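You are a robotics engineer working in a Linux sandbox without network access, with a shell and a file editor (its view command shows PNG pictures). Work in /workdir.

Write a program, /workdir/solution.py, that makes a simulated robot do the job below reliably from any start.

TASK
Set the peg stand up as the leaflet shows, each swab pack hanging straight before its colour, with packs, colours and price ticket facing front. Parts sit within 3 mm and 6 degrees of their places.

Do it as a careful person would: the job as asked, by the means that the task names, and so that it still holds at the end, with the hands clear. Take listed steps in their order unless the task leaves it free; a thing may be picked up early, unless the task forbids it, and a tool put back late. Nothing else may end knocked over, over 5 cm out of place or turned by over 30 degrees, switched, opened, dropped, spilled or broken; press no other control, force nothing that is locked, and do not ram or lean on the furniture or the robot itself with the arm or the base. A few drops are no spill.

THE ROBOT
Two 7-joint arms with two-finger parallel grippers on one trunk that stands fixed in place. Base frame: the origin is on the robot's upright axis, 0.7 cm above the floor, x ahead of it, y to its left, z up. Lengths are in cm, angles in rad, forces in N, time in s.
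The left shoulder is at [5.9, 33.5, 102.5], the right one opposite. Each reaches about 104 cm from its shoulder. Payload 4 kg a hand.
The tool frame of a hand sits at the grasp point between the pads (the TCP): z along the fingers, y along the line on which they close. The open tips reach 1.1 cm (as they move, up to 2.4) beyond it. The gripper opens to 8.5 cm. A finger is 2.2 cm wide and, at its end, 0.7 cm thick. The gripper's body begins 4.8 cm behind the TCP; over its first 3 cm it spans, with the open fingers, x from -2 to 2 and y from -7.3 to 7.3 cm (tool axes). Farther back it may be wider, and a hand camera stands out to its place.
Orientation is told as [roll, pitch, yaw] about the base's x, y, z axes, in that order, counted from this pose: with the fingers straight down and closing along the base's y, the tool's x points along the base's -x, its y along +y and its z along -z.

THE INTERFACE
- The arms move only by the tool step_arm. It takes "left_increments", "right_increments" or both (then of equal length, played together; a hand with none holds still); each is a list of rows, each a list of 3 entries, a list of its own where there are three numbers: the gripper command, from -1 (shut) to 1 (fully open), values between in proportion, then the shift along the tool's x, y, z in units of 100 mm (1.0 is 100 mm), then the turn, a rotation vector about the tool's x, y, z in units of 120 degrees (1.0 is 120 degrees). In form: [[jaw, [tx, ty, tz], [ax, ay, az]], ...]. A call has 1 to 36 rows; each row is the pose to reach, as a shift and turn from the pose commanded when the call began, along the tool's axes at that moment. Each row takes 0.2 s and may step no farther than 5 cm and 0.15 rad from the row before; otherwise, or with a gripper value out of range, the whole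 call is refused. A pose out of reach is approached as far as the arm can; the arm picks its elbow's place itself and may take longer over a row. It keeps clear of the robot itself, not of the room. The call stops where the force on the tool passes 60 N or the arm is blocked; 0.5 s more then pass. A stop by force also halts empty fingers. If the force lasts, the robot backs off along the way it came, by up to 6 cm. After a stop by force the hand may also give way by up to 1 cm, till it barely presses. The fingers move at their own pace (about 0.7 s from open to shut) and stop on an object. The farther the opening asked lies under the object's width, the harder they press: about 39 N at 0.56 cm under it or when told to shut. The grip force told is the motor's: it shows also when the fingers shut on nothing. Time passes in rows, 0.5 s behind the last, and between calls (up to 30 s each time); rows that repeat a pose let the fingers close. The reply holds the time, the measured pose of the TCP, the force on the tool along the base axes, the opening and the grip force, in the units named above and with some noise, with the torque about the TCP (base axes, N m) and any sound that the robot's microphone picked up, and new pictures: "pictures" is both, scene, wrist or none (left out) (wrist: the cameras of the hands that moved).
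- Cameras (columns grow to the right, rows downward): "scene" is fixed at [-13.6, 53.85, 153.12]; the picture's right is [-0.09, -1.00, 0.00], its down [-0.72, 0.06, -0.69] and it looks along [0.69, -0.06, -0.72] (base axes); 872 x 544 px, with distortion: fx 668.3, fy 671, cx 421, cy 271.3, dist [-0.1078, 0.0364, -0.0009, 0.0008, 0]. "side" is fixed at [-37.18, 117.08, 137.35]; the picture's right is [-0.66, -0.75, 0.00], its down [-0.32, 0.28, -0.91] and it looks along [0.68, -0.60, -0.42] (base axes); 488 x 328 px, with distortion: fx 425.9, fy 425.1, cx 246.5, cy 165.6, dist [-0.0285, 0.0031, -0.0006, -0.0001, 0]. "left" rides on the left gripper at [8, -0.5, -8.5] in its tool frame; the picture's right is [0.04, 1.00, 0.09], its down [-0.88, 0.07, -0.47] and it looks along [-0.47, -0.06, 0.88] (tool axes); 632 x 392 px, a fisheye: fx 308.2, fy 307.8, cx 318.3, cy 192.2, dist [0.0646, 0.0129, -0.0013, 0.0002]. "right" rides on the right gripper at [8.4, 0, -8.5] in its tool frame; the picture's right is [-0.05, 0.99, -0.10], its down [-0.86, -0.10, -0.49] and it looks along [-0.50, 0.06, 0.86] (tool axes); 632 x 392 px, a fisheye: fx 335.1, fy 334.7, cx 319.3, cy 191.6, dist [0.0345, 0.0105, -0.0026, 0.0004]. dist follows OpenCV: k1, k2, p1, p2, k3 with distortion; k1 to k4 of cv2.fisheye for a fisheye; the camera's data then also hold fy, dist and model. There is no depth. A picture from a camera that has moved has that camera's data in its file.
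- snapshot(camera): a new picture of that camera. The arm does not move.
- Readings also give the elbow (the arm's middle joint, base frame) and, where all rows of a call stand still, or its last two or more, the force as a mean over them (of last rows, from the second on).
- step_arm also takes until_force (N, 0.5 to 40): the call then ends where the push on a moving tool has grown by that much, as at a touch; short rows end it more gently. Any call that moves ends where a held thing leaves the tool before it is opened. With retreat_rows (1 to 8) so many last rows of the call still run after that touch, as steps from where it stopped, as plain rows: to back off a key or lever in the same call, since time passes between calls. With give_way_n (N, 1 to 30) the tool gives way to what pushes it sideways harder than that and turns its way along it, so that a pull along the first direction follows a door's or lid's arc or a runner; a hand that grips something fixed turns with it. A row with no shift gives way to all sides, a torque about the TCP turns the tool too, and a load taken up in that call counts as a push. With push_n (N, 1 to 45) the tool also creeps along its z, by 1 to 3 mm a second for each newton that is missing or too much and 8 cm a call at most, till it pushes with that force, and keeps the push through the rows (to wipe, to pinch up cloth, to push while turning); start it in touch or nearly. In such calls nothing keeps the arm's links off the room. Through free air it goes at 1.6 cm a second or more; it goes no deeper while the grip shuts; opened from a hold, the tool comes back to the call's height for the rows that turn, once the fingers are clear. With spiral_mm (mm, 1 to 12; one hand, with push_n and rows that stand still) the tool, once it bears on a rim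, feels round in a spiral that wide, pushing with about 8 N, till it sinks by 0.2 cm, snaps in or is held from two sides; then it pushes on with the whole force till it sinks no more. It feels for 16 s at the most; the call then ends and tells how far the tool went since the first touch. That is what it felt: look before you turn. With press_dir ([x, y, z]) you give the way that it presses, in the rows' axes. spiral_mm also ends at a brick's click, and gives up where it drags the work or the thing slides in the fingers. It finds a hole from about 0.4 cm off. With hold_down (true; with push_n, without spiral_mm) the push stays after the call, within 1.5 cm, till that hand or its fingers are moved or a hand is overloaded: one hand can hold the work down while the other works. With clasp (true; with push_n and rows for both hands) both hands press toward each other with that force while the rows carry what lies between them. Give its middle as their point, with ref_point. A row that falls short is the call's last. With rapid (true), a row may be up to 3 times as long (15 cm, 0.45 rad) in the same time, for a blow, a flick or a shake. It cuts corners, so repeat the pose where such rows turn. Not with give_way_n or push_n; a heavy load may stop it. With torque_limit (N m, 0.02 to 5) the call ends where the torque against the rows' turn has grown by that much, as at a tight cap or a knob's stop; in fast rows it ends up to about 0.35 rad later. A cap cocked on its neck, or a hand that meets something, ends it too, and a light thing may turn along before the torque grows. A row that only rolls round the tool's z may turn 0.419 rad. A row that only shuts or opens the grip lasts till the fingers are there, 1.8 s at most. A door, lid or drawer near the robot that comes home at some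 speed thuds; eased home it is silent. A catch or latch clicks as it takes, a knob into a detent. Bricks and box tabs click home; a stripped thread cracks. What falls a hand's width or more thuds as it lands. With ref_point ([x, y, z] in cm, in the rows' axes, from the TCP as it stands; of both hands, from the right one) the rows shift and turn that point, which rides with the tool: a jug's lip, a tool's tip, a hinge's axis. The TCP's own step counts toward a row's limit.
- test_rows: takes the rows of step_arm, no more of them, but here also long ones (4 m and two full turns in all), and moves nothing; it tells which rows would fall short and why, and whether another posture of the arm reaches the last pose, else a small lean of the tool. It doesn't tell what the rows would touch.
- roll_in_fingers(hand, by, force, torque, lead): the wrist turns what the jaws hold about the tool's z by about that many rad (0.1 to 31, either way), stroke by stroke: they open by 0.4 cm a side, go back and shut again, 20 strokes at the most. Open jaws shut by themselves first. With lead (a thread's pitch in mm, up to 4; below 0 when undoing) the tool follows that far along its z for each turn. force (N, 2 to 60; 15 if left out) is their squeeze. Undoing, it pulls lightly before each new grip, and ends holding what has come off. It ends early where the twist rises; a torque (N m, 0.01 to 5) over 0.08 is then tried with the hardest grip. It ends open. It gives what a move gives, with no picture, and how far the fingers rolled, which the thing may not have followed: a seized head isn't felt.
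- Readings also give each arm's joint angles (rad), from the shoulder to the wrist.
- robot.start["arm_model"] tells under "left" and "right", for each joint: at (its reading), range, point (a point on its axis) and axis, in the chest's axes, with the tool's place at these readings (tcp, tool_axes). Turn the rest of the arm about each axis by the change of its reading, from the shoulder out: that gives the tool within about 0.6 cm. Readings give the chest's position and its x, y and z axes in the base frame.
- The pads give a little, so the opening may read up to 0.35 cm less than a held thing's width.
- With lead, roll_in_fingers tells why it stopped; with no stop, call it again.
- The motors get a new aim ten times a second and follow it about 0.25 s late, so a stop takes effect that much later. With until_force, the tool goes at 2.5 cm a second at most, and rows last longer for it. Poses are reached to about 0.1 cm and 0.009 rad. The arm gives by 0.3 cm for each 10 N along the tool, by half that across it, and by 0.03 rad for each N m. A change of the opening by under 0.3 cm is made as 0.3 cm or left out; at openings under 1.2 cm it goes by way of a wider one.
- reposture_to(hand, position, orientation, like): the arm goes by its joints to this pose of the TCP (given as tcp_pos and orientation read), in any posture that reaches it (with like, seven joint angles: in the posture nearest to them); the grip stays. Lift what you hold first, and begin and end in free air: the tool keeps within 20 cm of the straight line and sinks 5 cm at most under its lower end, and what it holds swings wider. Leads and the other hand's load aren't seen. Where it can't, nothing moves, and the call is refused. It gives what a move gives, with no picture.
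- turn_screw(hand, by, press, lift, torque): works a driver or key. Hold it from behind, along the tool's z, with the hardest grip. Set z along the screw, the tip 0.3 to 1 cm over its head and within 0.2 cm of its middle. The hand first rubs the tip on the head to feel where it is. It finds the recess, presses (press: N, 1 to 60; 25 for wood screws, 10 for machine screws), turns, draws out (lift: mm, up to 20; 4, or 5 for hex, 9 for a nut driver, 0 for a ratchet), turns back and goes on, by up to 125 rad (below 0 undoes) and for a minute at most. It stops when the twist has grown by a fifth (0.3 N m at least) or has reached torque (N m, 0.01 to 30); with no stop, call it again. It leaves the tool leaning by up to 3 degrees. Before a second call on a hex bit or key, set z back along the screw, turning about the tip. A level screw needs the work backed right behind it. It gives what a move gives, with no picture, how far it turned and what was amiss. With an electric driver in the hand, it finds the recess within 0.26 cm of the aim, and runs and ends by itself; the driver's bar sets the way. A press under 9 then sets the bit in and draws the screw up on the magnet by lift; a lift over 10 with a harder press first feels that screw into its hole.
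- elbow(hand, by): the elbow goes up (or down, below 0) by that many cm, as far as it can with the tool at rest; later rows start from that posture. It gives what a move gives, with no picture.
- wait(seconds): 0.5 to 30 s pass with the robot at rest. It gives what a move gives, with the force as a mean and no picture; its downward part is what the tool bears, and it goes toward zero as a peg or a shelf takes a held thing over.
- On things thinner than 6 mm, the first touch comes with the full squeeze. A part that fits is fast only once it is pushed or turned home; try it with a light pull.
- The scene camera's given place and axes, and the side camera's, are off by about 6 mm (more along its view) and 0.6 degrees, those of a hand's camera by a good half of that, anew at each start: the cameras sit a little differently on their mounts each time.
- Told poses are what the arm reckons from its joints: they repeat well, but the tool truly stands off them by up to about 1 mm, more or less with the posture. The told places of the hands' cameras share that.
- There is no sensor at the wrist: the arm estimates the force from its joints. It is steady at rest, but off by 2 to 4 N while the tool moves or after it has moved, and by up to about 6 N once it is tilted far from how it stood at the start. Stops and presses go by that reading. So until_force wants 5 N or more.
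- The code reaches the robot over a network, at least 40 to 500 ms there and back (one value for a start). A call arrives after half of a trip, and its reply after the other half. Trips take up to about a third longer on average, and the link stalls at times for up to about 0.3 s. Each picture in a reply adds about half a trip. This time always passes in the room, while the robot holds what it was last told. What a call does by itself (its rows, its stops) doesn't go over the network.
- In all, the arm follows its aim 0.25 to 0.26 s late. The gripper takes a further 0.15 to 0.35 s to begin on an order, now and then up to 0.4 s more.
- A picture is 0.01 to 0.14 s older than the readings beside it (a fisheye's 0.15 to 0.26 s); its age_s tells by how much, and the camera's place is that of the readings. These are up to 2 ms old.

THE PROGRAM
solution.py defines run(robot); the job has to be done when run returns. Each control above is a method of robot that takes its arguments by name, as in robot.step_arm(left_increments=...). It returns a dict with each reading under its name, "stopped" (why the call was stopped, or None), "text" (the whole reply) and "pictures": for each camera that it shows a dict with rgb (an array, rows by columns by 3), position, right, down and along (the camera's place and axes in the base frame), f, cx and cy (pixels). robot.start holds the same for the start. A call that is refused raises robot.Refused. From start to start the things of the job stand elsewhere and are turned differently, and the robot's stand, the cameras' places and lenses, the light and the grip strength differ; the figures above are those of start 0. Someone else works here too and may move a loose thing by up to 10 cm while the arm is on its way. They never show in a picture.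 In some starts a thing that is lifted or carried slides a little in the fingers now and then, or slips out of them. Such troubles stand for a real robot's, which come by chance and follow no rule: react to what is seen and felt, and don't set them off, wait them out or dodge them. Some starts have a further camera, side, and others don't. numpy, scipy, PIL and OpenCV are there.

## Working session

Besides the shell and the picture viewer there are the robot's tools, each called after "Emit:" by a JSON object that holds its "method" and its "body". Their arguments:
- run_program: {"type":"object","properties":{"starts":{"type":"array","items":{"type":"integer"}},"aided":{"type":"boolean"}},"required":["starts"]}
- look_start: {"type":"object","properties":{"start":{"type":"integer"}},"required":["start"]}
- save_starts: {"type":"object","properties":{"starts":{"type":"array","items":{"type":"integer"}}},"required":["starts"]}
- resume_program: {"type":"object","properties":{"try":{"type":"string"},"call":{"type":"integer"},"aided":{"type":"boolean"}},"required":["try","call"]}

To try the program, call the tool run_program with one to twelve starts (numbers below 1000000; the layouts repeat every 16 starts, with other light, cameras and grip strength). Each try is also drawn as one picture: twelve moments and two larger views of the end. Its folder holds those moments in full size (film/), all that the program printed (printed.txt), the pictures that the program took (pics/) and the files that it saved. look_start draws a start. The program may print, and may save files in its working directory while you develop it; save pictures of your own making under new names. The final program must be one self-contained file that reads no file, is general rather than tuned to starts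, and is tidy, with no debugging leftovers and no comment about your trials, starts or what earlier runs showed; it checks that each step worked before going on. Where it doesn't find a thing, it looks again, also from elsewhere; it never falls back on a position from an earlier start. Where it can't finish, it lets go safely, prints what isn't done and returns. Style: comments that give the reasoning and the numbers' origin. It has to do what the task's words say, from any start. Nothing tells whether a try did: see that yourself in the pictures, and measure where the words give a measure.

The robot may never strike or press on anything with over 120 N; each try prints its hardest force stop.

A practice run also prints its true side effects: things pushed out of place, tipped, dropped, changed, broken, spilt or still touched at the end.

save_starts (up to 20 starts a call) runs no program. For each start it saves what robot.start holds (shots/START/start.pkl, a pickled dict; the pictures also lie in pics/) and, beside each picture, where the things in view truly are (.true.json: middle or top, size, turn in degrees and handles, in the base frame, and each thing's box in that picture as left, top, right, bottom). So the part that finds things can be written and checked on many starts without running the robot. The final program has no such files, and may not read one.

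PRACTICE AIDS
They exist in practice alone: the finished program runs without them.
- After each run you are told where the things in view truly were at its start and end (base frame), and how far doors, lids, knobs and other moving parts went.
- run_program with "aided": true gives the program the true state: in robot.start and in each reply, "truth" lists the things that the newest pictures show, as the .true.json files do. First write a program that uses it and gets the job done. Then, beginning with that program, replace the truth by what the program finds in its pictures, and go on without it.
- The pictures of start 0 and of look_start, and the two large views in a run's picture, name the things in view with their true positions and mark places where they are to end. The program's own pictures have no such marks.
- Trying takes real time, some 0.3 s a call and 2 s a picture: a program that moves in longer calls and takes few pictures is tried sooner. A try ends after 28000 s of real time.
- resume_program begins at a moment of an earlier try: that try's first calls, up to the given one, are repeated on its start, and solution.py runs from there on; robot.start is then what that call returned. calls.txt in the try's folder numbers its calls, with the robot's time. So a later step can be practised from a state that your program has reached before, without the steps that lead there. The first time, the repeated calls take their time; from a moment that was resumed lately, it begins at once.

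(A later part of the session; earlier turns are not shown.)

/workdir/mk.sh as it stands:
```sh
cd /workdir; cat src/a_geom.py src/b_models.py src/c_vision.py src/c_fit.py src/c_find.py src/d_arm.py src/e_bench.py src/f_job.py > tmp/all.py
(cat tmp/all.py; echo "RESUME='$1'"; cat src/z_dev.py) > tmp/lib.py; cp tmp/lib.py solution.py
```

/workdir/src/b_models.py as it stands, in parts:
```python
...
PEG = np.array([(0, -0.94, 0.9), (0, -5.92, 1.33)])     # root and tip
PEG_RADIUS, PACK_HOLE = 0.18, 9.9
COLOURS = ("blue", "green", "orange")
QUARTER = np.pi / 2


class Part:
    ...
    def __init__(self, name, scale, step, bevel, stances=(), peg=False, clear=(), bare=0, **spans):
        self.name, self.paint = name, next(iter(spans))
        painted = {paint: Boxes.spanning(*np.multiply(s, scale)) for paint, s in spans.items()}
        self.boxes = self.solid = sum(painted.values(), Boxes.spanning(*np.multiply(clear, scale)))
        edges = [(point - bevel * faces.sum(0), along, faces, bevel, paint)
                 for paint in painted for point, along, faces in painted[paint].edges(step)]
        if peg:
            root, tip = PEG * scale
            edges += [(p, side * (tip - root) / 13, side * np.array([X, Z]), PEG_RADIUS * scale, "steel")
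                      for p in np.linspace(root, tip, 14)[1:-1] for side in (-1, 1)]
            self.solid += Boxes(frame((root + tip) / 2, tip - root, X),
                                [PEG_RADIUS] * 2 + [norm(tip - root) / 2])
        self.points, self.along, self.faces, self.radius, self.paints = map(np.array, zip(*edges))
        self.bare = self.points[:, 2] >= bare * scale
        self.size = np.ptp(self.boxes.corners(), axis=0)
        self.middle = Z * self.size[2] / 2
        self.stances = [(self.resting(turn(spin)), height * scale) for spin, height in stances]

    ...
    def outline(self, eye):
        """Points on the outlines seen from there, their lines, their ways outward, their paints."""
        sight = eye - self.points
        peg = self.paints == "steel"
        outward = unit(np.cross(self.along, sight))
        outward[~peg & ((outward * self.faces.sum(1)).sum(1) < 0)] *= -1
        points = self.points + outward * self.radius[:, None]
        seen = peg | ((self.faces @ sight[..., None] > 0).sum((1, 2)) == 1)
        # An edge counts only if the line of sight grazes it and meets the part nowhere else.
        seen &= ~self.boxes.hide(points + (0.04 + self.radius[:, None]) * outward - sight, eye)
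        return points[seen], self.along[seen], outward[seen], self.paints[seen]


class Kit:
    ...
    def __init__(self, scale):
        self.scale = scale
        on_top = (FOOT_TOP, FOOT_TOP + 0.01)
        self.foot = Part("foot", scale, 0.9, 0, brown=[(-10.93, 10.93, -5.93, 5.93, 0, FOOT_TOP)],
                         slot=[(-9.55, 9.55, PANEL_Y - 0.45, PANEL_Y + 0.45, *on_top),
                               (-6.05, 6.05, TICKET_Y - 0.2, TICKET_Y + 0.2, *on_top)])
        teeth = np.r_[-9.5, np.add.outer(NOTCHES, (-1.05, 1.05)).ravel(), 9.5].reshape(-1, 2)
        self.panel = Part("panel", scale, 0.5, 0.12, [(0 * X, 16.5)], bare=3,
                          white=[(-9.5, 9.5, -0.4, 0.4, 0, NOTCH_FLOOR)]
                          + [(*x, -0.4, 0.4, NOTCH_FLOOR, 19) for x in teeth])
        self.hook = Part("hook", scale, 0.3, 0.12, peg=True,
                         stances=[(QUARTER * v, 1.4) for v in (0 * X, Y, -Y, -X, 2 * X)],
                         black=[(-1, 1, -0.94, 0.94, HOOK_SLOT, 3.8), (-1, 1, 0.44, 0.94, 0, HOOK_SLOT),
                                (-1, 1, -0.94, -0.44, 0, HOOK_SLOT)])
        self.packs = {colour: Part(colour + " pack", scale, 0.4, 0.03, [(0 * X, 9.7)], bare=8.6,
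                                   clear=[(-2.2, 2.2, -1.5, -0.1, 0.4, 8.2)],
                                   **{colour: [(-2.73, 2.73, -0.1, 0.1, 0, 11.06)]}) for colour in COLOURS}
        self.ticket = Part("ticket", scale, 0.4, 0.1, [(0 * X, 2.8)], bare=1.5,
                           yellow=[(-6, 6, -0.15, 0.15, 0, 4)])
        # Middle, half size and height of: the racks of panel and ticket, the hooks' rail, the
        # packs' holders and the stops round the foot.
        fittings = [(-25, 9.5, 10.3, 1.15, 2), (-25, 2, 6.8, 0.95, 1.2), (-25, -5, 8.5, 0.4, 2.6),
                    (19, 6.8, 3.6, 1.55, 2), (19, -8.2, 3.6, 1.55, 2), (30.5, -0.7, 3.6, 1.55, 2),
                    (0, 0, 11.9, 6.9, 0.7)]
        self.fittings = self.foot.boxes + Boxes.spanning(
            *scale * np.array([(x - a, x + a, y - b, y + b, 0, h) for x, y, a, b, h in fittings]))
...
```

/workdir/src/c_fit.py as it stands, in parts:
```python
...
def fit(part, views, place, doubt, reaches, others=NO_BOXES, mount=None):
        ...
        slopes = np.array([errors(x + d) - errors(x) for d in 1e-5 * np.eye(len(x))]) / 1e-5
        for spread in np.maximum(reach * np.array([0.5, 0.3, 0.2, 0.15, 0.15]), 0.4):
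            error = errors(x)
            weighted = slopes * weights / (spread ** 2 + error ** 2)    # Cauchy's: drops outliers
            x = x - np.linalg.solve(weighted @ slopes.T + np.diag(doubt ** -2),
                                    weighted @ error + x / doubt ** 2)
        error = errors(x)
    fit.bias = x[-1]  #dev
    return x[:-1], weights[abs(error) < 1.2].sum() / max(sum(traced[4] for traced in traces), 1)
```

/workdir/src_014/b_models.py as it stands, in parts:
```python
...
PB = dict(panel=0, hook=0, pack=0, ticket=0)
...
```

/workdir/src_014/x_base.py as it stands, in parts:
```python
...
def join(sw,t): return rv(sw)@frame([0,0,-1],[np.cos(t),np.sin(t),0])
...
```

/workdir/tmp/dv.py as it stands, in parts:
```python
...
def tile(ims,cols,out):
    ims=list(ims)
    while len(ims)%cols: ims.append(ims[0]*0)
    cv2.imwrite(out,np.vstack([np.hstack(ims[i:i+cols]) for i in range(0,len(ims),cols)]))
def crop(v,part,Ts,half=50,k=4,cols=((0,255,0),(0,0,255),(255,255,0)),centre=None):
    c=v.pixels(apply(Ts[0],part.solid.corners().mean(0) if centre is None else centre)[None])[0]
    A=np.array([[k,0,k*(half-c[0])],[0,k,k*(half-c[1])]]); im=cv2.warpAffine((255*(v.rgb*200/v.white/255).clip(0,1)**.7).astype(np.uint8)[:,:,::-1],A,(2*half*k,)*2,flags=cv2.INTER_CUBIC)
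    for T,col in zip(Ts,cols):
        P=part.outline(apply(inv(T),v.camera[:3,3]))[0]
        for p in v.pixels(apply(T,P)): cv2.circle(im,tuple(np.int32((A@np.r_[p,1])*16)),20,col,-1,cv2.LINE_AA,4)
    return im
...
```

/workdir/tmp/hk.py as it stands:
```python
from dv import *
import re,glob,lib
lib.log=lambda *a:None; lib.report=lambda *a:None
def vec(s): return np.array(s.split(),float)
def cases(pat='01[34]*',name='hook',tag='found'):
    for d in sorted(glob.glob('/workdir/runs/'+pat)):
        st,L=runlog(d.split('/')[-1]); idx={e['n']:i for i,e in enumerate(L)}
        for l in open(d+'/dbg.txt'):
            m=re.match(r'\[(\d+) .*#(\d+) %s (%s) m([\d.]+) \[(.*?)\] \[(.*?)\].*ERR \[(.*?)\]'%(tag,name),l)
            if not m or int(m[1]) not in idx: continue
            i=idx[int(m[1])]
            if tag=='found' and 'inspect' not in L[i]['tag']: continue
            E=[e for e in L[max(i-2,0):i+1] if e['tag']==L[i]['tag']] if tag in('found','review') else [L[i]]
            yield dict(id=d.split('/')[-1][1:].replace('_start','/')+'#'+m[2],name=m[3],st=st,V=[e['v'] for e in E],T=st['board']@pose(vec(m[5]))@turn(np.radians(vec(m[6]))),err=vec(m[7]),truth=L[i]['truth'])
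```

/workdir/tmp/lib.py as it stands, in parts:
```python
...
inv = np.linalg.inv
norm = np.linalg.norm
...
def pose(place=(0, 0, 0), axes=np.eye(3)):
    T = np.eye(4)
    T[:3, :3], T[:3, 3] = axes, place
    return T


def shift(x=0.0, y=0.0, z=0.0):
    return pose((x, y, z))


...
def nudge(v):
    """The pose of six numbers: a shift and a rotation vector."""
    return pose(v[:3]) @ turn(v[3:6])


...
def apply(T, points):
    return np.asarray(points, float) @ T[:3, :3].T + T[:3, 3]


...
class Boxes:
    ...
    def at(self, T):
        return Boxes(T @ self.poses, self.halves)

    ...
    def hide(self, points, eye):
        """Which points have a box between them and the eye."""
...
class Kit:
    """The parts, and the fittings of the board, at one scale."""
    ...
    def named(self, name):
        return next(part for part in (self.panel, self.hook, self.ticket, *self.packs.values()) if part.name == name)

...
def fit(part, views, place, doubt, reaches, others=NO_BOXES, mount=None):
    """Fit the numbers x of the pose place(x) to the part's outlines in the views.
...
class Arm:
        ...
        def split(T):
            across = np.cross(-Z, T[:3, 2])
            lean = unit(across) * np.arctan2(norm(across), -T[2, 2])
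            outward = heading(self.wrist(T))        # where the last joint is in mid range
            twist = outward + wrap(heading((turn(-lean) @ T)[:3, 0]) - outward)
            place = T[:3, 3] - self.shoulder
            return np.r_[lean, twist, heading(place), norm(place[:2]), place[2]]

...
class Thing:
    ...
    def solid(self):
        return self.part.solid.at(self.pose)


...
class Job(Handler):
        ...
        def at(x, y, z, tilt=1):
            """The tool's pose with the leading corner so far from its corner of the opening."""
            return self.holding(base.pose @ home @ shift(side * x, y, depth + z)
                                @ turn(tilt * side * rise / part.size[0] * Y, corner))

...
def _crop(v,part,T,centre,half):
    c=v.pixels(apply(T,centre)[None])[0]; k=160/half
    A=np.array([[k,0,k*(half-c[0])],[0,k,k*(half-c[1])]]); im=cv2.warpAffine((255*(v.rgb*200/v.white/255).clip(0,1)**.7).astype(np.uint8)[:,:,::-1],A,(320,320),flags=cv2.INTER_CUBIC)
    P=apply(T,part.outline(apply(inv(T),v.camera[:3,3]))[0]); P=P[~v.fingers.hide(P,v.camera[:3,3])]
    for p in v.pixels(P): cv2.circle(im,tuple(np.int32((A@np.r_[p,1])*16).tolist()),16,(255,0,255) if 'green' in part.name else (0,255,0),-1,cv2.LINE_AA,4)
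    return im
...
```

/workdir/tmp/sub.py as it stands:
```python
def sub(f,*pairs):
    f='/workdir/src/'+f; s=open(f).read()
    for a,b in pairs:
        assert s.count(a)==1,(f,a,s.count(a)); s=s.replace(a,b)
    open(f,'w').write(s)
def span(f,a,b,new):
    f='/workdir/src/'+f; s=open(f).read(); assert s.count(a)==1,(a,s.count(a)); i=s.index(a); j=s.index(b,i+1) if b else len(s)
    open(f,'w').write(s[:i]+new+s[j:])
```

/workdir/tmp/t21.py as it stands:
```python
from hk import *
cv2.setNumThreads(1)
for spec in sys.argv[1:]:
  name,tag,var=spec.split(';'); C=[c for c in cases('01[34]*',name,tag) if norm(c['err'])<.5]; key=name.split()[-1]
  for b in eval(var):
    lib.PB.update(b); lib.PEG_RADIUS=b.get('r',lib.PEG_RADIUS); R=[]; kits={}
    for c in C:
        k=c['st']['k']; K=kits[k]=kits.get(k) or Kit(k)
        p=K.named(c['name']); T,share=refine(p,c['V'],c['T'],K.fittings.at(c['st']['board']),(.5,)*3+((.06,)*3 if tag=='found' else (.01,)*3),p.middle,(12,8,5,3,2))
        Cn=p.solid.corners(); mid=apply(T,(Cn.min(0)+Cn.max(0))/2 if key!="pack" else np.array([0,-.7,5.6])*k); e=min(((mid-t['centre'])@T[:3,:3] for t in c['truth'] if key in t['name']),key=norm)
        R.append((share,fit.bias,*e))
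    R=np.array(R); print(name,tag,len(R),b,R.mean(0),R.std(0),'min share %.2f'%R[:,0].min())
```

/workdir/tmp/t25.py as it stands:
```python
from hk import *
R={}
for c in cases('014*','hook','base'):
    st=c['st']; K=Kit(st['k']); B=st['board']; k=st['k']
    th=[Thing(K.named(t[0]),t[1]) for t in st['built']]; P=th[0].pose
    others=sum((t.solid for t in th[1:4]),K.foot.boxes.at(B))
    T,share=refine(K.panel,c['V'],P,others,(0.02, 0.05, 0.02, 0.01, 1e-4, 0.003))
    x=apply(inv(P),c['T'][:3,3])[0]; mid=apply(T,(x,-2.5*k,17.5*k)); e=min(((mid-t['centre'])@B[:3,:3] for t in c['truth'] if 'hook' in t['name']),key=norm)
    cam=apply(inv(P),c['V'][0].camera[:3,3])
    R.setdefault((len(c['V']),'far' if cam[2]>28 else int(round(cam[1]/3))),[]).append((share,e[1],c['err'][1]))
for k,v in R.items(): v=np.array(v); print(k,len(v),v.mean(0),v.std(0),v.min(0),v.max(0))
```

View /workdir/tmp/a.jpg

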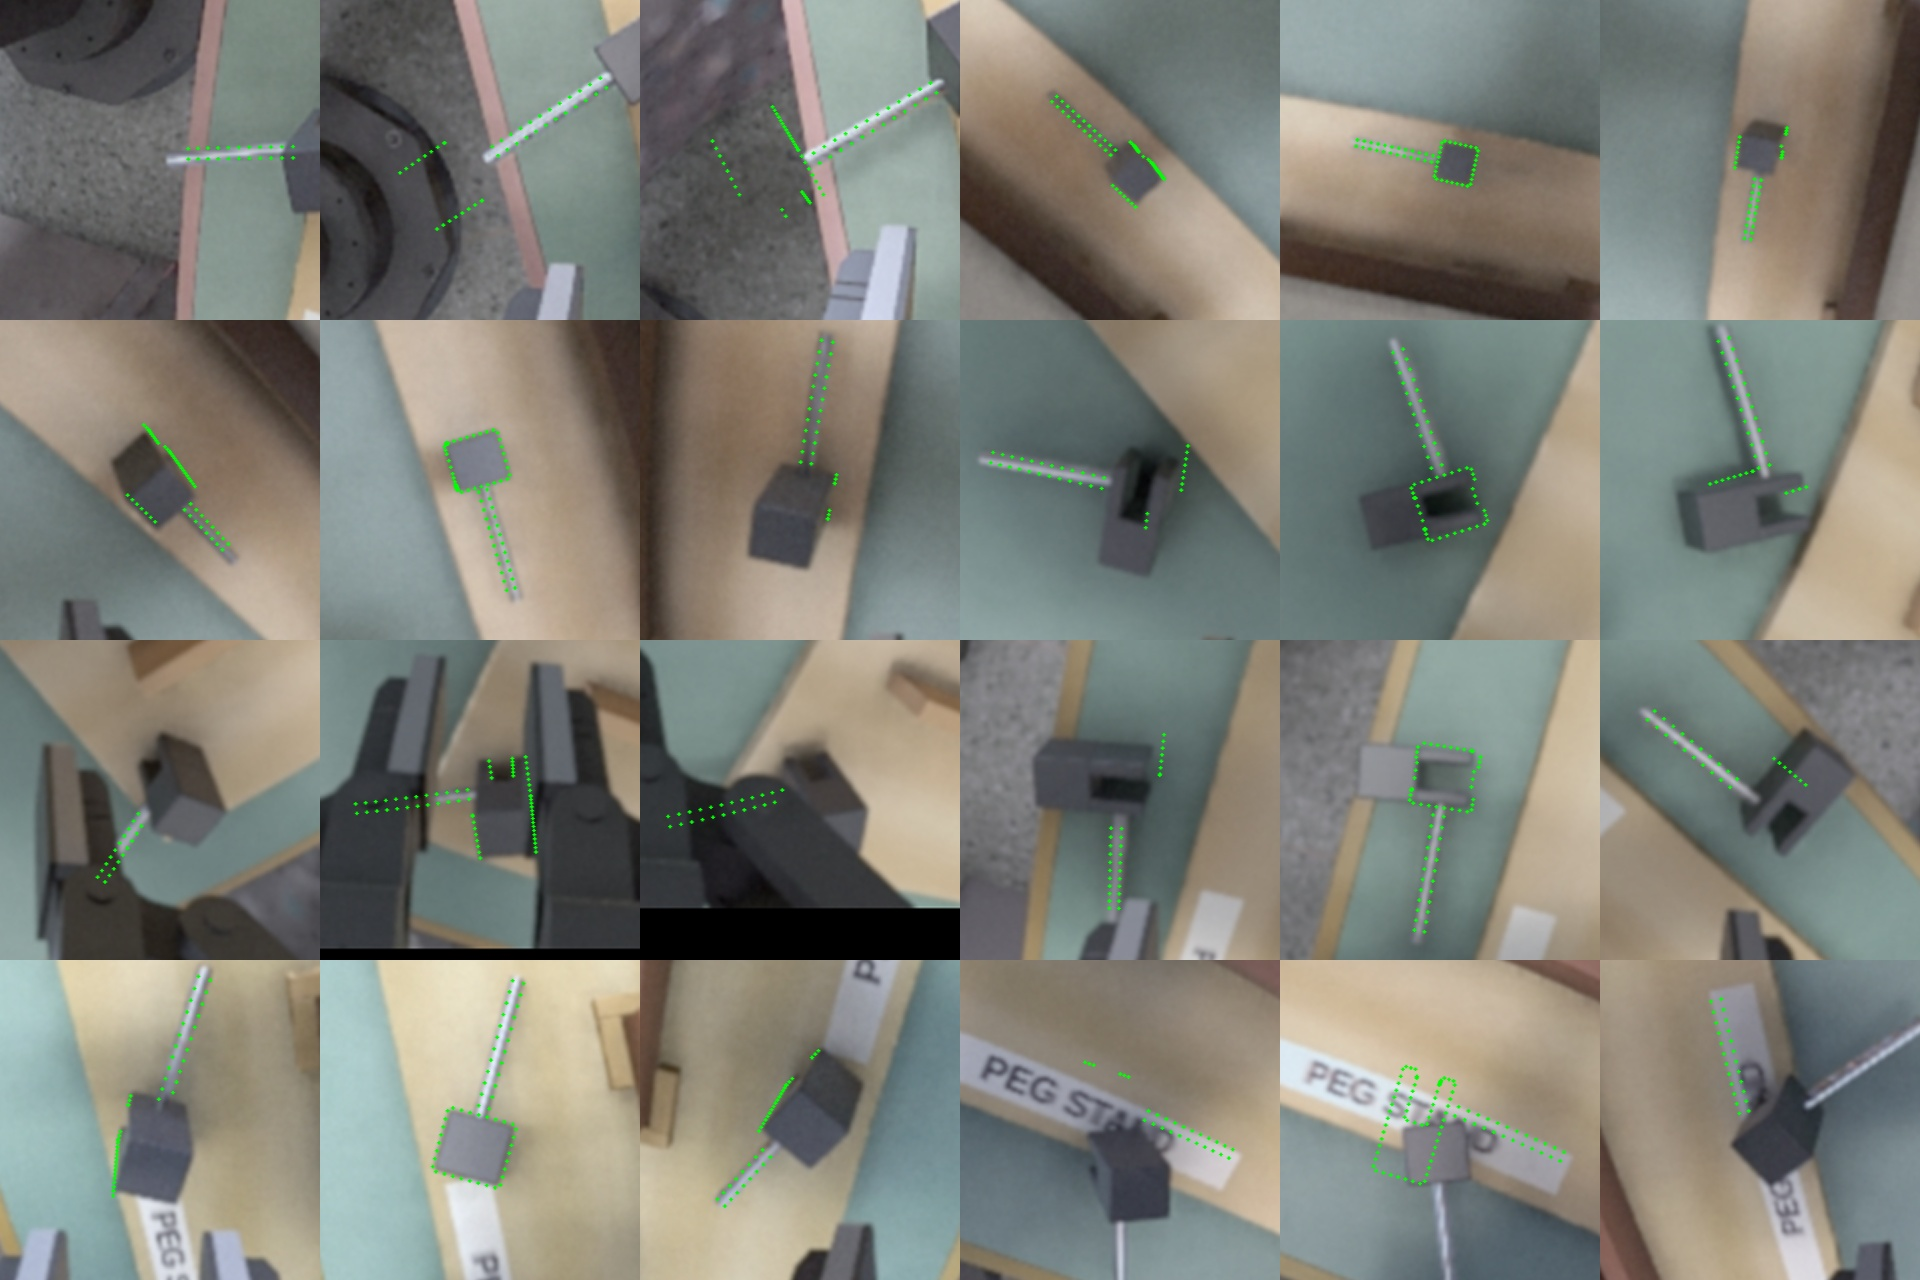

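```bash
cd /workdir/tmp && cat > e3.py <<'E'
from sub import *
sub('b_models.py',("        seen &= ~self.boxes.hide(points + (0.04 + self.radius[:, None]) * outward - sight, eye)",
 "        grazed = self.points + (0.02 + np.sqrt(2) * self.radius[:, None]) * outward\n        seen &= ~self.boxes.hide(2 * grazed - eye, eye)"),
 ("        self.name, self.paint = name, next(iter(spans))","        bevel = PB.get(name.split()[-1], bevel)  #dev\n        self.name, self.paint = name, next(iter(spans))"),
 ("QUARTER = np.pi / 2\n","QUARTER = np.pi / 2\nPB = {}  #dev\n"))
E
python3 e3.py; sh ../mk.sh;  python3 t21.py 'panel;load;[dict(panel=b) for b in (0,.06,.12)]' 'panel;found;[dict(panel=b) for b in (0,.06,.12)]' 'ticket;found;[dict(ticket=b) for b in (0,.05,.1)]' 'hook;found;[dict(hook=b,r=r) for b,r in ((0,.2),(.1,.2),(.2,.2),(.1,.17),(.2,.17))]' & python3 t21.py 'hook;load;[dict(hook=b,r=r) for b,r in ((0,.2),(.1,.2),(.2,.2),(.1,.17),(.2,.17))]' 'hook;base;[dict(hook=b,r=r) for b,r in ((0,.2),(.1,.2),(.2,.2))]' > o2; wait; cat o2
```

```text
panel load 36 {'panel': 0} [ 0.99  0.02 -0.08  0.03 -0.13] [0.03 0.08 0.08 0.06 0.11] min share 0.88
panel load 36 {'panel': 0.06} [ 0.98  0.09 -0.05  0.03 -0.06] [0.03 0.09 0.08 0.06 0.11] min share 0.88
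panel load 36 {'panel': 0.12} [ 0.97  0.14 -0.01  0.03 -0.  ] [0.03 0.09 0.08 0.06 0.12] min share 0.88
panel found 10 {'panel': 0} [ 0.91 -0.11 -0.02 -0.02 -0.09] [0.06 0.11 0.07 0.05 0.07] min share 0.79
panel found 10 {'panel': 0.06} [ 0.91 -0.03 -0.02 -0.01 -0.06] [0.05 0.1  0.07 0.05 0.07] min share 0.81
panel found 10 {'panel': 0.12} [ 0.91  0.08 -0.02 -0.01 -0.03] [0.05 0.1  0.06 0.06 0.07] min share 0.82
ticket found 4 {'ticket': 0} [ 0.87 -0.18  0.05  0.01 -0.07] [0.05 0.49 0.03 0.12 0.13] min share 0.80
ticket found 4 {'ticket': 0.05} [ 0.89 -0.19  0.03  0.02 -0.03] [0.06 0.46 0.04 0.11 0.13] min share 0.81
ticket found 4 {'ticket': 0.1} [ 0.89 -0.14  0.01  0.01  0.  ] [0.11 0.32 0.05 0.08 0.12] min share 0.69
hook found 48 {'hook': 0, 'r': 0.2} [ 0.76 -0.49 -0.02 -0.03  0.01] [0.07 0.26 0.08 0.06 0.09] min share 0.64
hook found 48 {'hook': 0.1, 'r': 0.2} [ 0.79 -0.36 -0.03 -0.03  0.02] [0.08 0.19 0.08 0.06 0.08] min share 0.66
hook found 48 {'hook': 0.2, 'r': 0.2} [ 0.8  -0.16 -0.03 -0.03  0.03] [0.08 0.21 0.08 0.06 0.08] min share 0.66
hook found 48 {'hook': 0.1, 'r': 0.17} [ 0.8  -0.32 -0.02 -0.03  0.03] [0.07 0.22 0.07 0.06 0.08] min share 0.65
hook found 48 {'hook': 0.2, 'r': 0.17} [ 0.8  -0.13 -0.03 -0.02  0.03] [0.07 0.19 0.07 0.06 0.07] min share 0.66
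hook load 113 {'hook': 0, 'r': 0.2} [ 0.62 -0.09 -0.06  0.01 -0.15] [0.11 0.41 0.19 0.06 0.23] min share 0.32
hook load 113 {'hook': 0.1, 'r': 0.2} [ 0.63 -0.03 -0.05  0.01 -0.06] [0.11 0.38 0.12 0.06 0.17] min share 0.34
hook load 113 {'hook': 0.2, 'r': 0.2} [ 0.63  0.04 -0.04  0.01  0.06] [0.11 0.39 0.1  0.06 0.15] min share 0.27
hook load 113 {'hook': 0.1, 'r': 0.17} [ 0.63 -0.12 -0.08  0.   -0.04] [0.11 0.33 0.15 0.06 0.21] min share 0.39
hook load 113 {'hook': 0.2, 'r': 0.17} [ 0.63 -0.07 -0.07  0.    0.06] [0.11 0.37 0.13 0.06 0.17] min share 0.36
hook base 68 {'hook': 0, 'r': 0.2} [ 0.58 -0.05  0.01 -0.01 -0.19] [0.15 0.34 0.12 0.12 0.28] min share 0.29
hook base 68 {'hook': 0.1, 'r': 0.2} [ 0.58  0.01 -0.01 -0.03 -0.09] [0.16 0.35 0.11 0.12 0.26] min share 0.25
hook base 68 {'hook': 0.2, 'r': 0.2} [ 0.58  0.09 -0.02 -0.05 -0.01] [0.16 0.38 0.11 0.12 0.24] min share 0.27
```

```bash
cd /workdir/tmp && cat > e4.py <<'E'
from sub import *
sub('b_models.py',('"panel", scale, 0.5, 0.12','"panel", scale, 0.5, 0.1'),('"hook", scale, 0.3, 0.12','"hook", scale, 0.35, 0.17'),('"ticket", scale, 0.4, 0.1','"ticket", scale, 0.4, 0.05'),("= 0.18, 9.9","= 0.19, 9.9"),
 ("        bevel = PB.get(name.split()[-1], bevel)  #dev\n",""),("PB = {}  #dev\n",""))
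E
python3 e4.py; sh ../mk.sh; python3 t20.py '01[34]*'; python3 t25.py
```

```text
68 [-0.02 -0.01  0.02  0.8   0.39] [0.07 0.06 0.09 0.08 0.11] [-0.15 -0.16 -0.17  0.62  0.14]
(1, -1) 12 [ 0.59 -0.06  0.05] [0.1  0.07 0.05] [ 0.42 -0.16 -0.03] [0.77 0.05 0.12]
(1, 0) 12 [ 0.63 -0.14 -0.03] [0.34 0.13 0.06] [ 0.09 -0.33 -0.16] [0.97 0.04 0.06]
(1, 'far') 17 [ 0.86 -0.02 -0.09] [0.06 0.05 0.04] [ 0.74 -0.09 -0.17] [ 0.95  0.06 -0.04]
```

View /workdir/tmp/a.jpg

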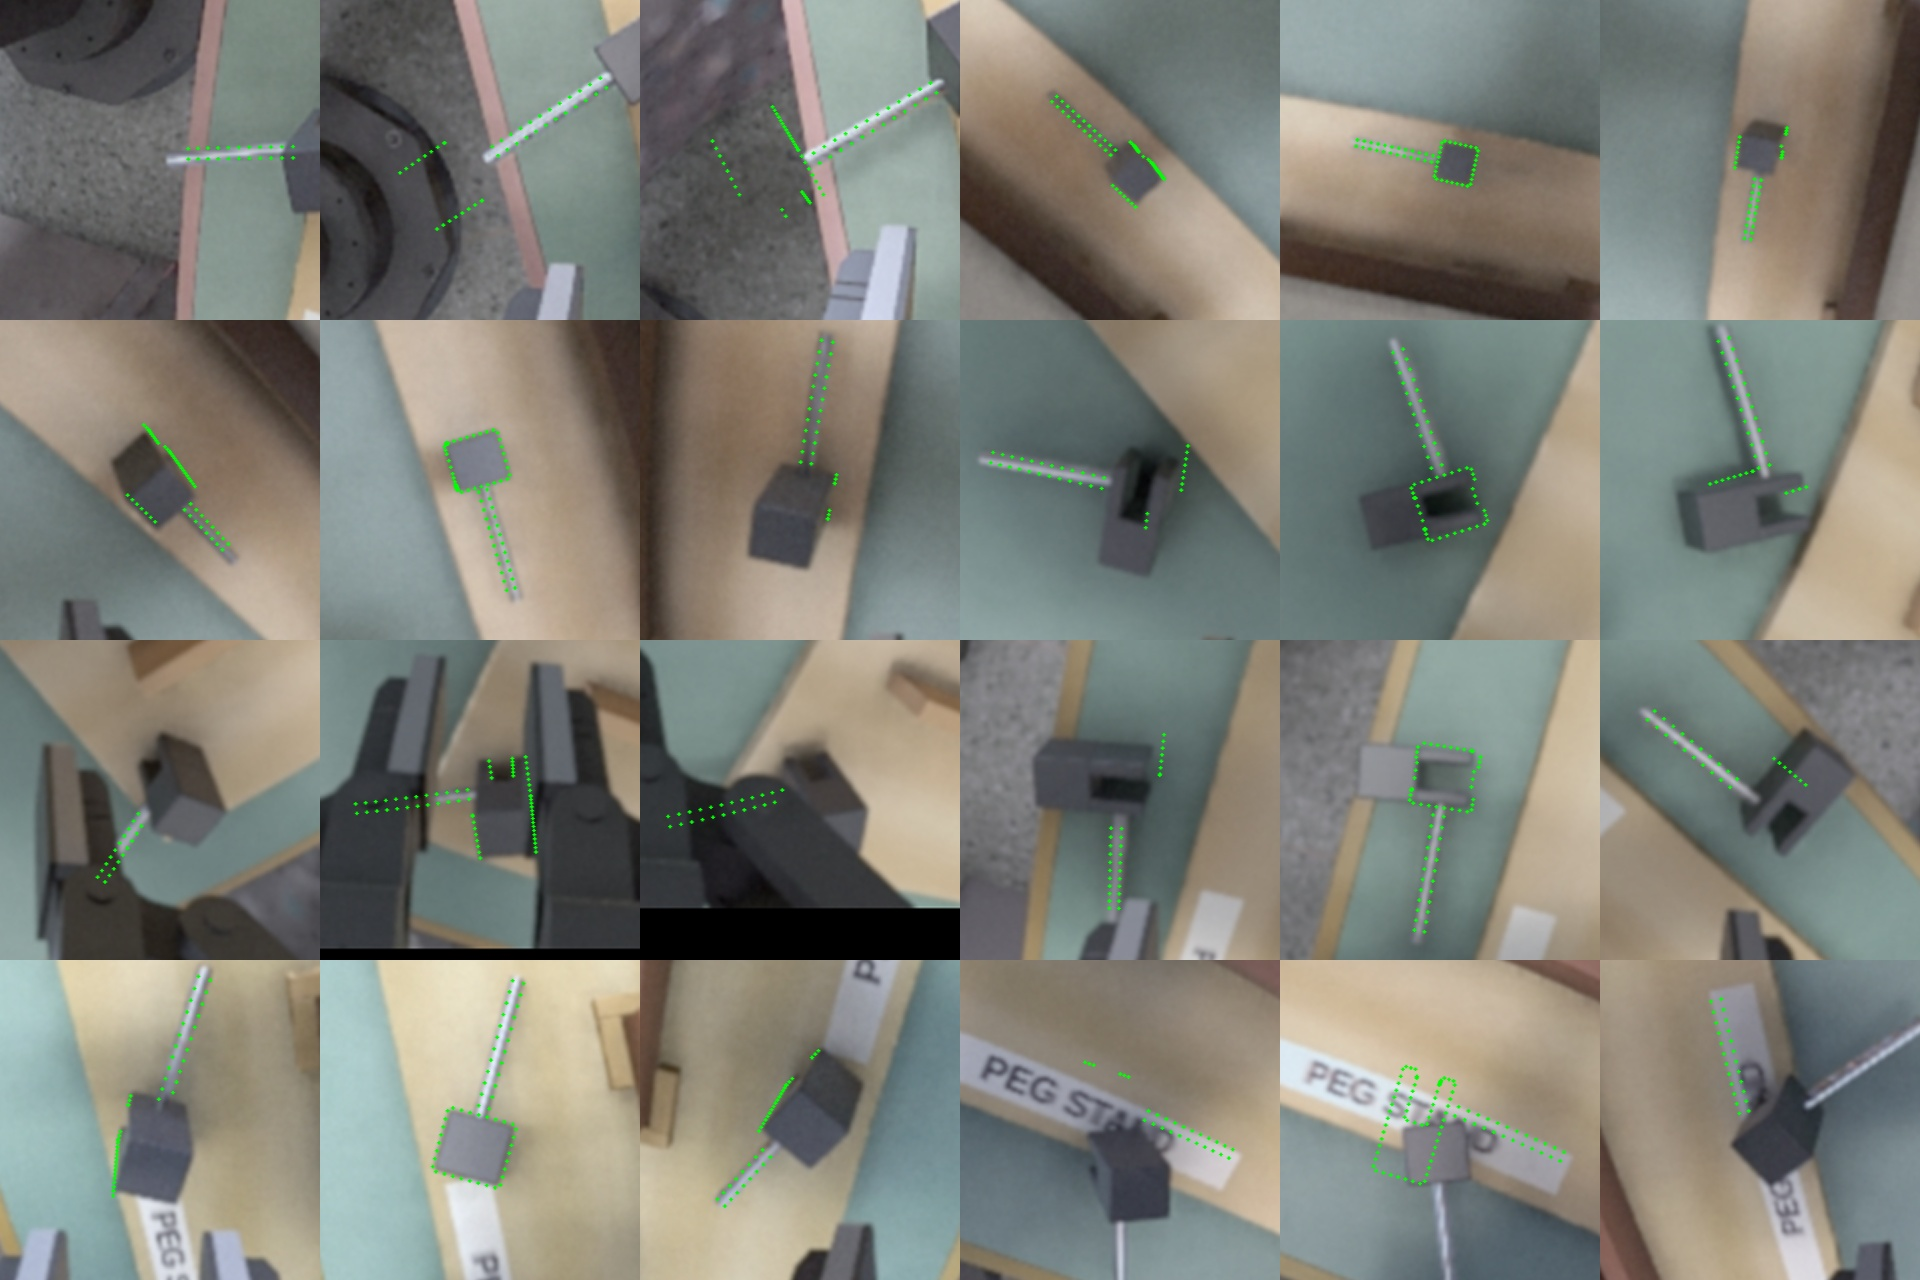

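```bash
cd /workdir/tmp && cat > t26.py <<'E'
from hk import *
from multiprocessing import Pool
cv2.setNumThreads(1)
def one(name):
  R={}
  for i,c in enumerate(cases('01[34]*',name,'load')):
    if i%(3 if name!='ticket' else 1) or (norm(c['err'])>.5 and '14/8' not in c['id']): continue
    st=c['st']; K=Kit(st['k']); B=st['board']; part=K.named(c['name']); v=c['V'][0]; T0=pose(-B[:3,:3]@c['err'])@c['T']
    others=sum((K.named(t[0]).solid.at(t[1]) for t in st['built'][:{'panel':0,'hook':1}.get(name,4)]),K.fittings.at(B))
    for d in (0,.3,.75,1.3):
        F=[]
        for s in (0,.5,1,1.5,2):
            start=inv(v.tool)@shift(z=d-s)@T0
            x,share=fit(part,[v],lambda x:v.tool@nudge(x)@start,(0.2,0.05,0.2,0.003,0.05,0.003),(16,12,8,5,3,2),others)
            T=v.tool@nudge(x)@start; F.append((share-.05*(s>0)-.03*s,share,(apply(T,part.middle)-apply(T0,part.middle))@B[:3,:3]))
        b=max(F,key=lambda f:f[0]); R.setdefault(d,[]).append(np.r_[b[1],F[0][1],b[2]])
  return '\n'.join('%s d=%s n=%d mean %s std %s maxz %.2f'%(name,d,len(v),np.mean(v,0),np.std(v,0),abs(np.array(v)[:,4]).max()) for d,v in R.items())
with Pool(2) as p: print(*p.map(one,['panel','hook',r'\w+ pack','ticket'],1),sep='\n')
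E
time python3 t26.py
```

```text
panel d=0 n=25 mean [ 0.96  0.95 -0.01  0.01 -0.01] std [0.05 0.05 0.07 0.04 0.09] maxz 0.36
panel d=0.3 n=25 mean [0.96 0.96 0.02 0.   0.21] std [0.04 0.04 0.06 0.04 0.1 ] maxz 0.37
panel d=0.75 n=25 mean [ 0.95  0.92  0.05 -0.01  0.47] std [0.04 0.08 0.08 0.05 0.24] maxz 0.76
panel d=1.3 n=25 mean [ 0.97  0.7   0.03 -0.01  0.38] std [0.04 0.18 0.12 0.05 0.45] maxz 1.22
hook d=0 n=38 mean [ 0.62  0.61 -0.04  0.   -0.04] std [0.11 0.11 0.08 0.04 0.19] maxz 0.97
hook d=0.3 n=38 mean [ 0.63  0.6  -0.03  0.01  0.09] std [0.12 0.12 0.09 0.04 0.15] maxz 0.31
hook d=0.75 n=38 mean [ 0.63  0.51 -0.07  0.01  0.15] std [0.12 0.17 0.13 0.05 0.32] maxz 0.71
hook d=1.3 n=38 mean [ 0.64  0.32 -0.05  0.02  0.25] std [0.12 0.22 0.16 0.09 0.49] maxz 1.44
\w+ pack d=0 n=29 mean [ 0.79  0.79 -0.01 -0.04  0.02] std [0.1  0.1  0.05 0.06 0.1 ] maxz 0.23
\w+ pack d=0.3 n=29 mean [ 0.79  0.79 -0.02 -0.04  0.05] std [0.1  0.1  0.05 0.06 0.09] maxz 0.27
\w+ pack d=0.75 n=29 mean [ 0.8   0.53 -0.02 -0.04  0.04] std [0.09 0.18 0.05 0.05 0.12] maxz 0.31
\w+ pack d=1.3 n=29 mean [ 0.81  0.35 -0.02 -0.04  0.04] std [0.09 0.03 0.05 0.05 0.11] maxz 0.31
ticket d=0 n=17 mean [ 0.8   0.78 -0.01 -0.01 -0.15] std [0.22 0.21 0.05 0.04 0.47] maxz 1.93
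ticket d=0.3 n=17 mean [ 0.82  0.79 -0.   -0.01  0.04] std [0.16 0.15 0.04 0.04 0.45] maxz 1.65
ticket d=0.75 n=17 mean [ 0.83  0.74 -0.01 -0.01  0.1 ] std [0.16 0.14 0.05 0.04 0.54] maxz 1.21
ticket d=1.3 n=17 mean [ 0.83  0.71  0.01 -0.01  0.28] std [0.16 0.14 0.05 0.04 0.71] maxz 1.48
real	0m23.492s
user	0m40.938s
sys	0m2.829s
```

```bash
cd /workdir; for d in runs/01[234]*; do echo $d $(grep -E "=====|blocked|entered" $d/dbg.txt | awk '{printf "%s ", ($3=="====="? "|" substr($4,1,2) : substr($3,1,1) $4)}' | cut -c1-150); done
cd tmp; cat > t27.py <<'E'
from hk import *
ims=[]
C=[c for c in cases('014*','hook','load') if norm(c['err'])<.5]
for c in C[1::4][:12]:
    K=Kit(c['st']['k']); T0=pose(-c['st']['board'][:3,:3]@c['err'])@c['T']; v=c['V'][0]
    im=crop(v,K.hook,[],half=100,k=2,centre=None) if 0 else lib._crop(v,K.hook,T0,np.array([0,-1.8,1.9]),95)
    ims.append(im)
tile(ims,6,'a.jpg')
E
python3 t27.py
```

```text
runs/012_start0 |pa e0 |ho |ho |ho e0 |ho |ho |ho e0 |ho |ho |ho
runs/012_start9 |pa e0 |ho e0 |ho e0 |ho e0 |bl |gr |or |ti e0 e0.06 e-0.06
runs/013_start0 |pa e0 |ho |ho e0 |ho b0 e0.06 |ho e0 |bl |gr |gr |gr
runs/013_start2 |pa e0 |ho e0 |ho e0 |ho e0 |bl |gr |or |ti |ti b0 |ti
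runs/013_start5 |pa e0 |ho e0 |ho e0 |ho |ho e0 |bl |bl |bl
runs/013_start6 |pa e0 |ho e0 |ho e0 |ho e0 |bl |gr |gr |gr
runs/014_start1 |pa e0 |ho e0 |ho e0 |ho e0 |bl |gr |or |or |or
runs/014_start14 |pa e0 |ho |ho e0 |ho |ho |ho e0 |ho |ho |ho
runs/014_start3 |pa e0 |ho e0 |ho |ho |ho e0 |ho e0 |bl |gr |or |ti |ti |ti
runs/014_start4 |pa e0 |ho b0 e0.06 |ho e0 |ho e0 |bl |gr |or |ti e0
runs/014_start7 |pa e0 |ho e0 |ho e0 |ho e0 |bl |gr |or |ti |ti e0
runs/014_start8 |pa b0 b0.06 b-0.06 b0 b0.12 b-0.12 b0.18 b-0.18 b0.24 b-0.24 |pa b0 b0.06 b-0.06 b0 b0.12 b-0.12 b0.18 b-0.18 e0.24 b-0.24 |pa b0 b0.06 e-0.06 e0 e0.
```

View /workdir/tmp/a.jpg

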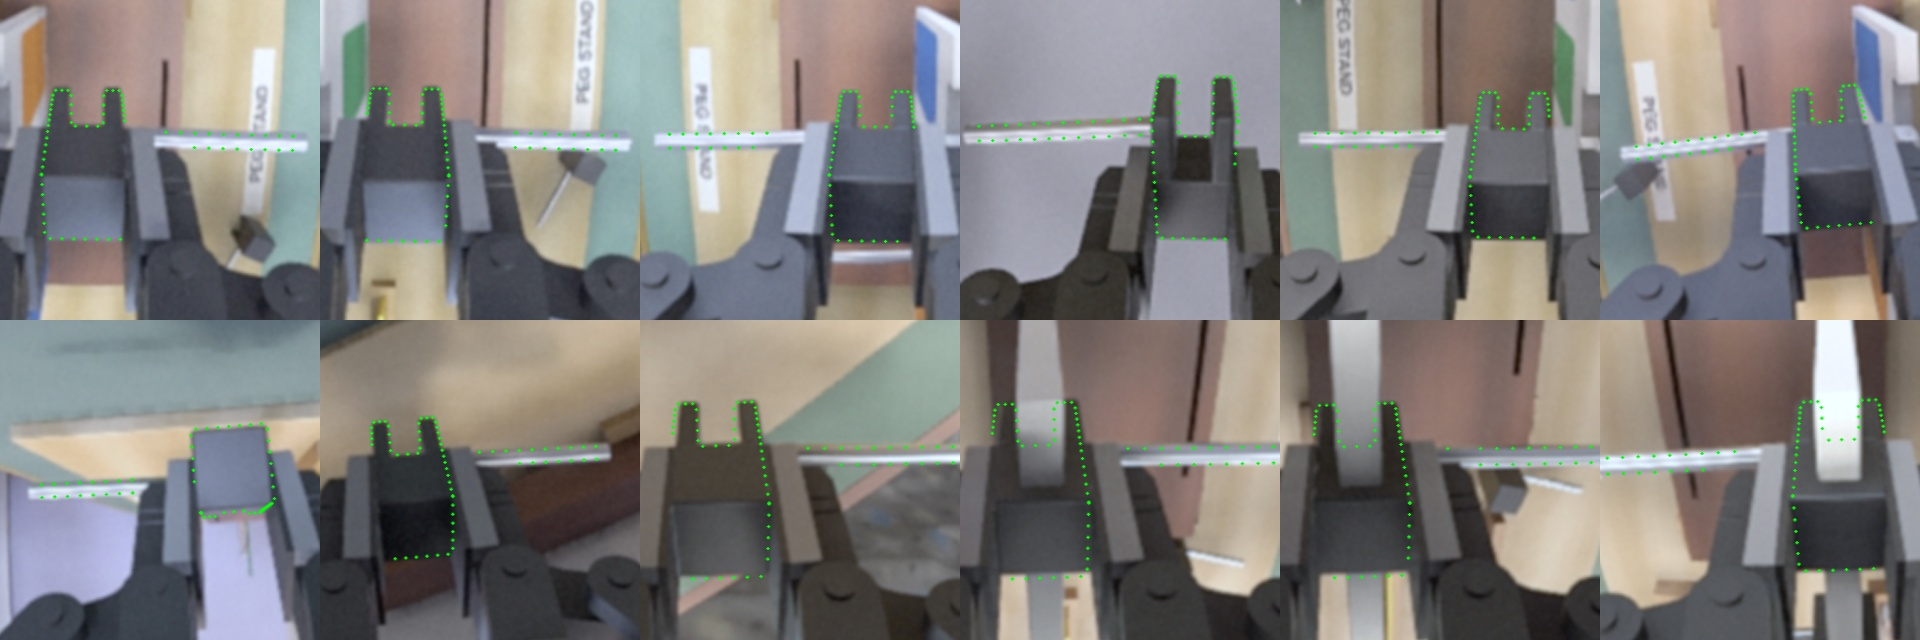

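```bash
cd /workdir/tmp && cat > e5.py <<'E'
from sub import *
sub('c_fit.py',("weights[abs(error) < 1.2].sum() / max(","weights @ (1 / (1 + (error / 1.2) ** 2)) / max("))
E
python3 e5.py; sh ../mk.sh; sed -i 's/share-.05\*(s>0)-.03\*s/share-.04*(s>0)-.01*s/' t26.py; python3 t26.py; python3 t20.py '01[34]*'
```

```text
panel d=0 n=25 mean [ 0.9   0.9  -0.01  0.01 -0.01] std [0.05 0.05 0.07 0.04 0.09] maxz 0.36
panel d=0.3 n=25 mean [0.91 0.9  0.01 0.   0.18] std [0.04 0.04 0.06 0.04 0.17] maxz 0.51
panel d=0.75 n=25 mean [0.91 0.86 0.04 0.   0.23] std [0.04 0.06 0.08 0.05 0.42] maxz 0.76
panel d=1.3 n=25 mean [ 0.91  0.67 -0.    0.    0.16] std [0.04 0.16 0.11 0.05 0.49] maxz 1.22
hook d=0 n=38 mean [ 0.59  0.58 -0.04  0.   -0.04] std [0.09 0.1  0.09 0.04 0.2 ] maxz 0.97
hook d=0.3 n=38 mean [ 0.6   0.58 -0.04  0.01  0.09] std [0.11 0.1  0.09 0.04 0.14] maxz 0.31
hook d=0.75 n=38 mean [ 0.59  0.48 -0.04 -0.    0.15] std [0.1  0.16 0.13 0.05 0.27] maxz 0.71
hook d=1.3 n=38 mean [ 0.6   0.31 -0.02  0.03  0.17] std [0.1  0.21 0.12 0.09 0.4 ] maxz 1.44
\w+ pack d=0 n=29 mean [ 0.75  0.75 -0.01 -0.04  0.01] std [0.09 0.09 0.05 0.06 0.11] maxz 0.27
\w+ pack d=0.3 n=29 mean [ 0.75  0.75 -0.02 -0.04  0.05] std [0.08 0.09 0.05 0.06 0.1 ] maxz 0.27
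\w+ pack d=0.75 n=29 mean [ 0.75  0.51 -0.02 -0.04  0.04] std [0.08 0.16 0.05 0.05 0.12] maxz 0.31
\w+ pack d=1.3 n=29 mean [ 0.75  0.34 -0.02 -0.04  0.04] std [0.08 0.03 0.05 0.05 0.11] maxz 0.31
ticket d=0 n=17 mean [ 0.75  0.73 -0.01 -0.01 -0.15] std [0.21 0.2  0.05 0.04 0.47] maxz 1.93
ticket d=0.3 n=17 mean [ 0.77  0.75 -0.   -0.01  0.06] std [0.15 0.14 0.04 0.04 0.44] maxz 1.65
ticket d=0.75 n=17 mean [ 0.78  0.69 -0.01 -0.01  0.03] std [0.14 0.14 0.05 0.04 0.49] maxz 1.21
ticket d=1.3 n=17 mean [ 0.78  0.67  0.   -0.01  0.15] std [0.14 0.13 0.05 0.04 0.61] maxz 1.48
68 [-0.02 -0.01  0.02  0.73  0.33] [0.07 0.06 0.09 0.07 0.09] [-0.15 -0.16 -0.17  0.59  0.12]
```

```bash
cd /workdir/tmp && sed -e "s/R.setdefault(d,\[\]).append(np.r_\[b\[1\],F\[0\]\[1\],b\[2\]\])/R.setdefault(d,[]).append(np.r_[b[1],F[0][1],b[2]]); abs(b[2][2])>.45 and print(c['id'],d,apply(inv(B),T0[:3,3]).round(),'%.2f'%b[2][2],np.array([f[1] for f in F]))/" -e "s/\['panel','hook',r'\\\\w+ pack','ticket'\]/['hook']/" t26.py > t26b.py; python3 t26b.py
```

```text
13/0#32 0 [-7.  3. 21.] -0.97 [0.53 0.58 0.6  0.57 0.51]
13/0#32 0.75 [-7.  3. 21.] 0.70 [0.6  0.57 0.59 0.57 0.56]
13/2#29 1.3 [-19. -13.   3.] 1.03 [0.51 0.51 0.55 0.53 0.37]
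13/2#33 1.3 [ 7.  4. 16.] 0.46 [0.42 0.56 0.48 0.5  0.32]
13/6#24 1.3 [-6.  3. 16.] 0.90 [0.52 0.59 0.56 0.56 0.46]
13/6#52 0.75 [ 0.  3. 16.] 0.60 [0.44 0.42 0.46 0.4  0.42]
14/1#21 1.3 [ 7.  3. 20.] 1.44 [0.54 0.39 0.56 0.56 0.48]
14/3#23 0.75 [-6.  3. 15.] 0.49 [0.51 0.52 0.55 0.51 0.47]
14/3#50 0.75 [ 0.  3. 15.] 0.66 [0.73 0.69 0.75 0.63 0.68]
14/3#62 0.75 [ 7.  3. 20.] 0.57 [0.58 0.59 0.55 0.43 0.42]
14/4#33 1.3 [ 1.  3. 21.] 1.32 [0.48 0.39 0.48 0.46 0.45]
14/7#23 0.75 [-6.  3. 16.] 0.71 [0.63 0.62 0.57 0.59 0.48]
14/7#30 0.75 [-1.  3. 20.] 0.60 [0.62 0.61 0.6  0.46 0.35]
14/7#30 1.3 [-1.  3. 20.] 0.63 [0.57 0.63 0.62 0.62 0.49]
14/7#38 0.75 [ 7.  0. 22.] 0.50 [0.65 0.69 0.57 0.37 0.4 ]
hook d=0 n=38 mean [ 0.59  0.58 -0.04  0.   -0.04] std [0.09 0.1  0.09 0.04 0.2 ] maxz 0.97
hook d=0.3 n=38 mean [ 0.6   0.58 -0.04  0.01  0.09] std [0.11 0.1  0.09 0.04 0.14] maxz 0.31
hook d=0.75 n=38 mean [ 0.59  0.48 -0.04 -0.    0.15] std [0.1  0.16 0.13 0.05 0.27] maxz 0.71
hook d=1.3 n=38 mean [ 0.6   0.31 -0.02  0.03  0.17] std [0.1  0.21 0.12 0.09 0.4 ] maxz 1.44
```

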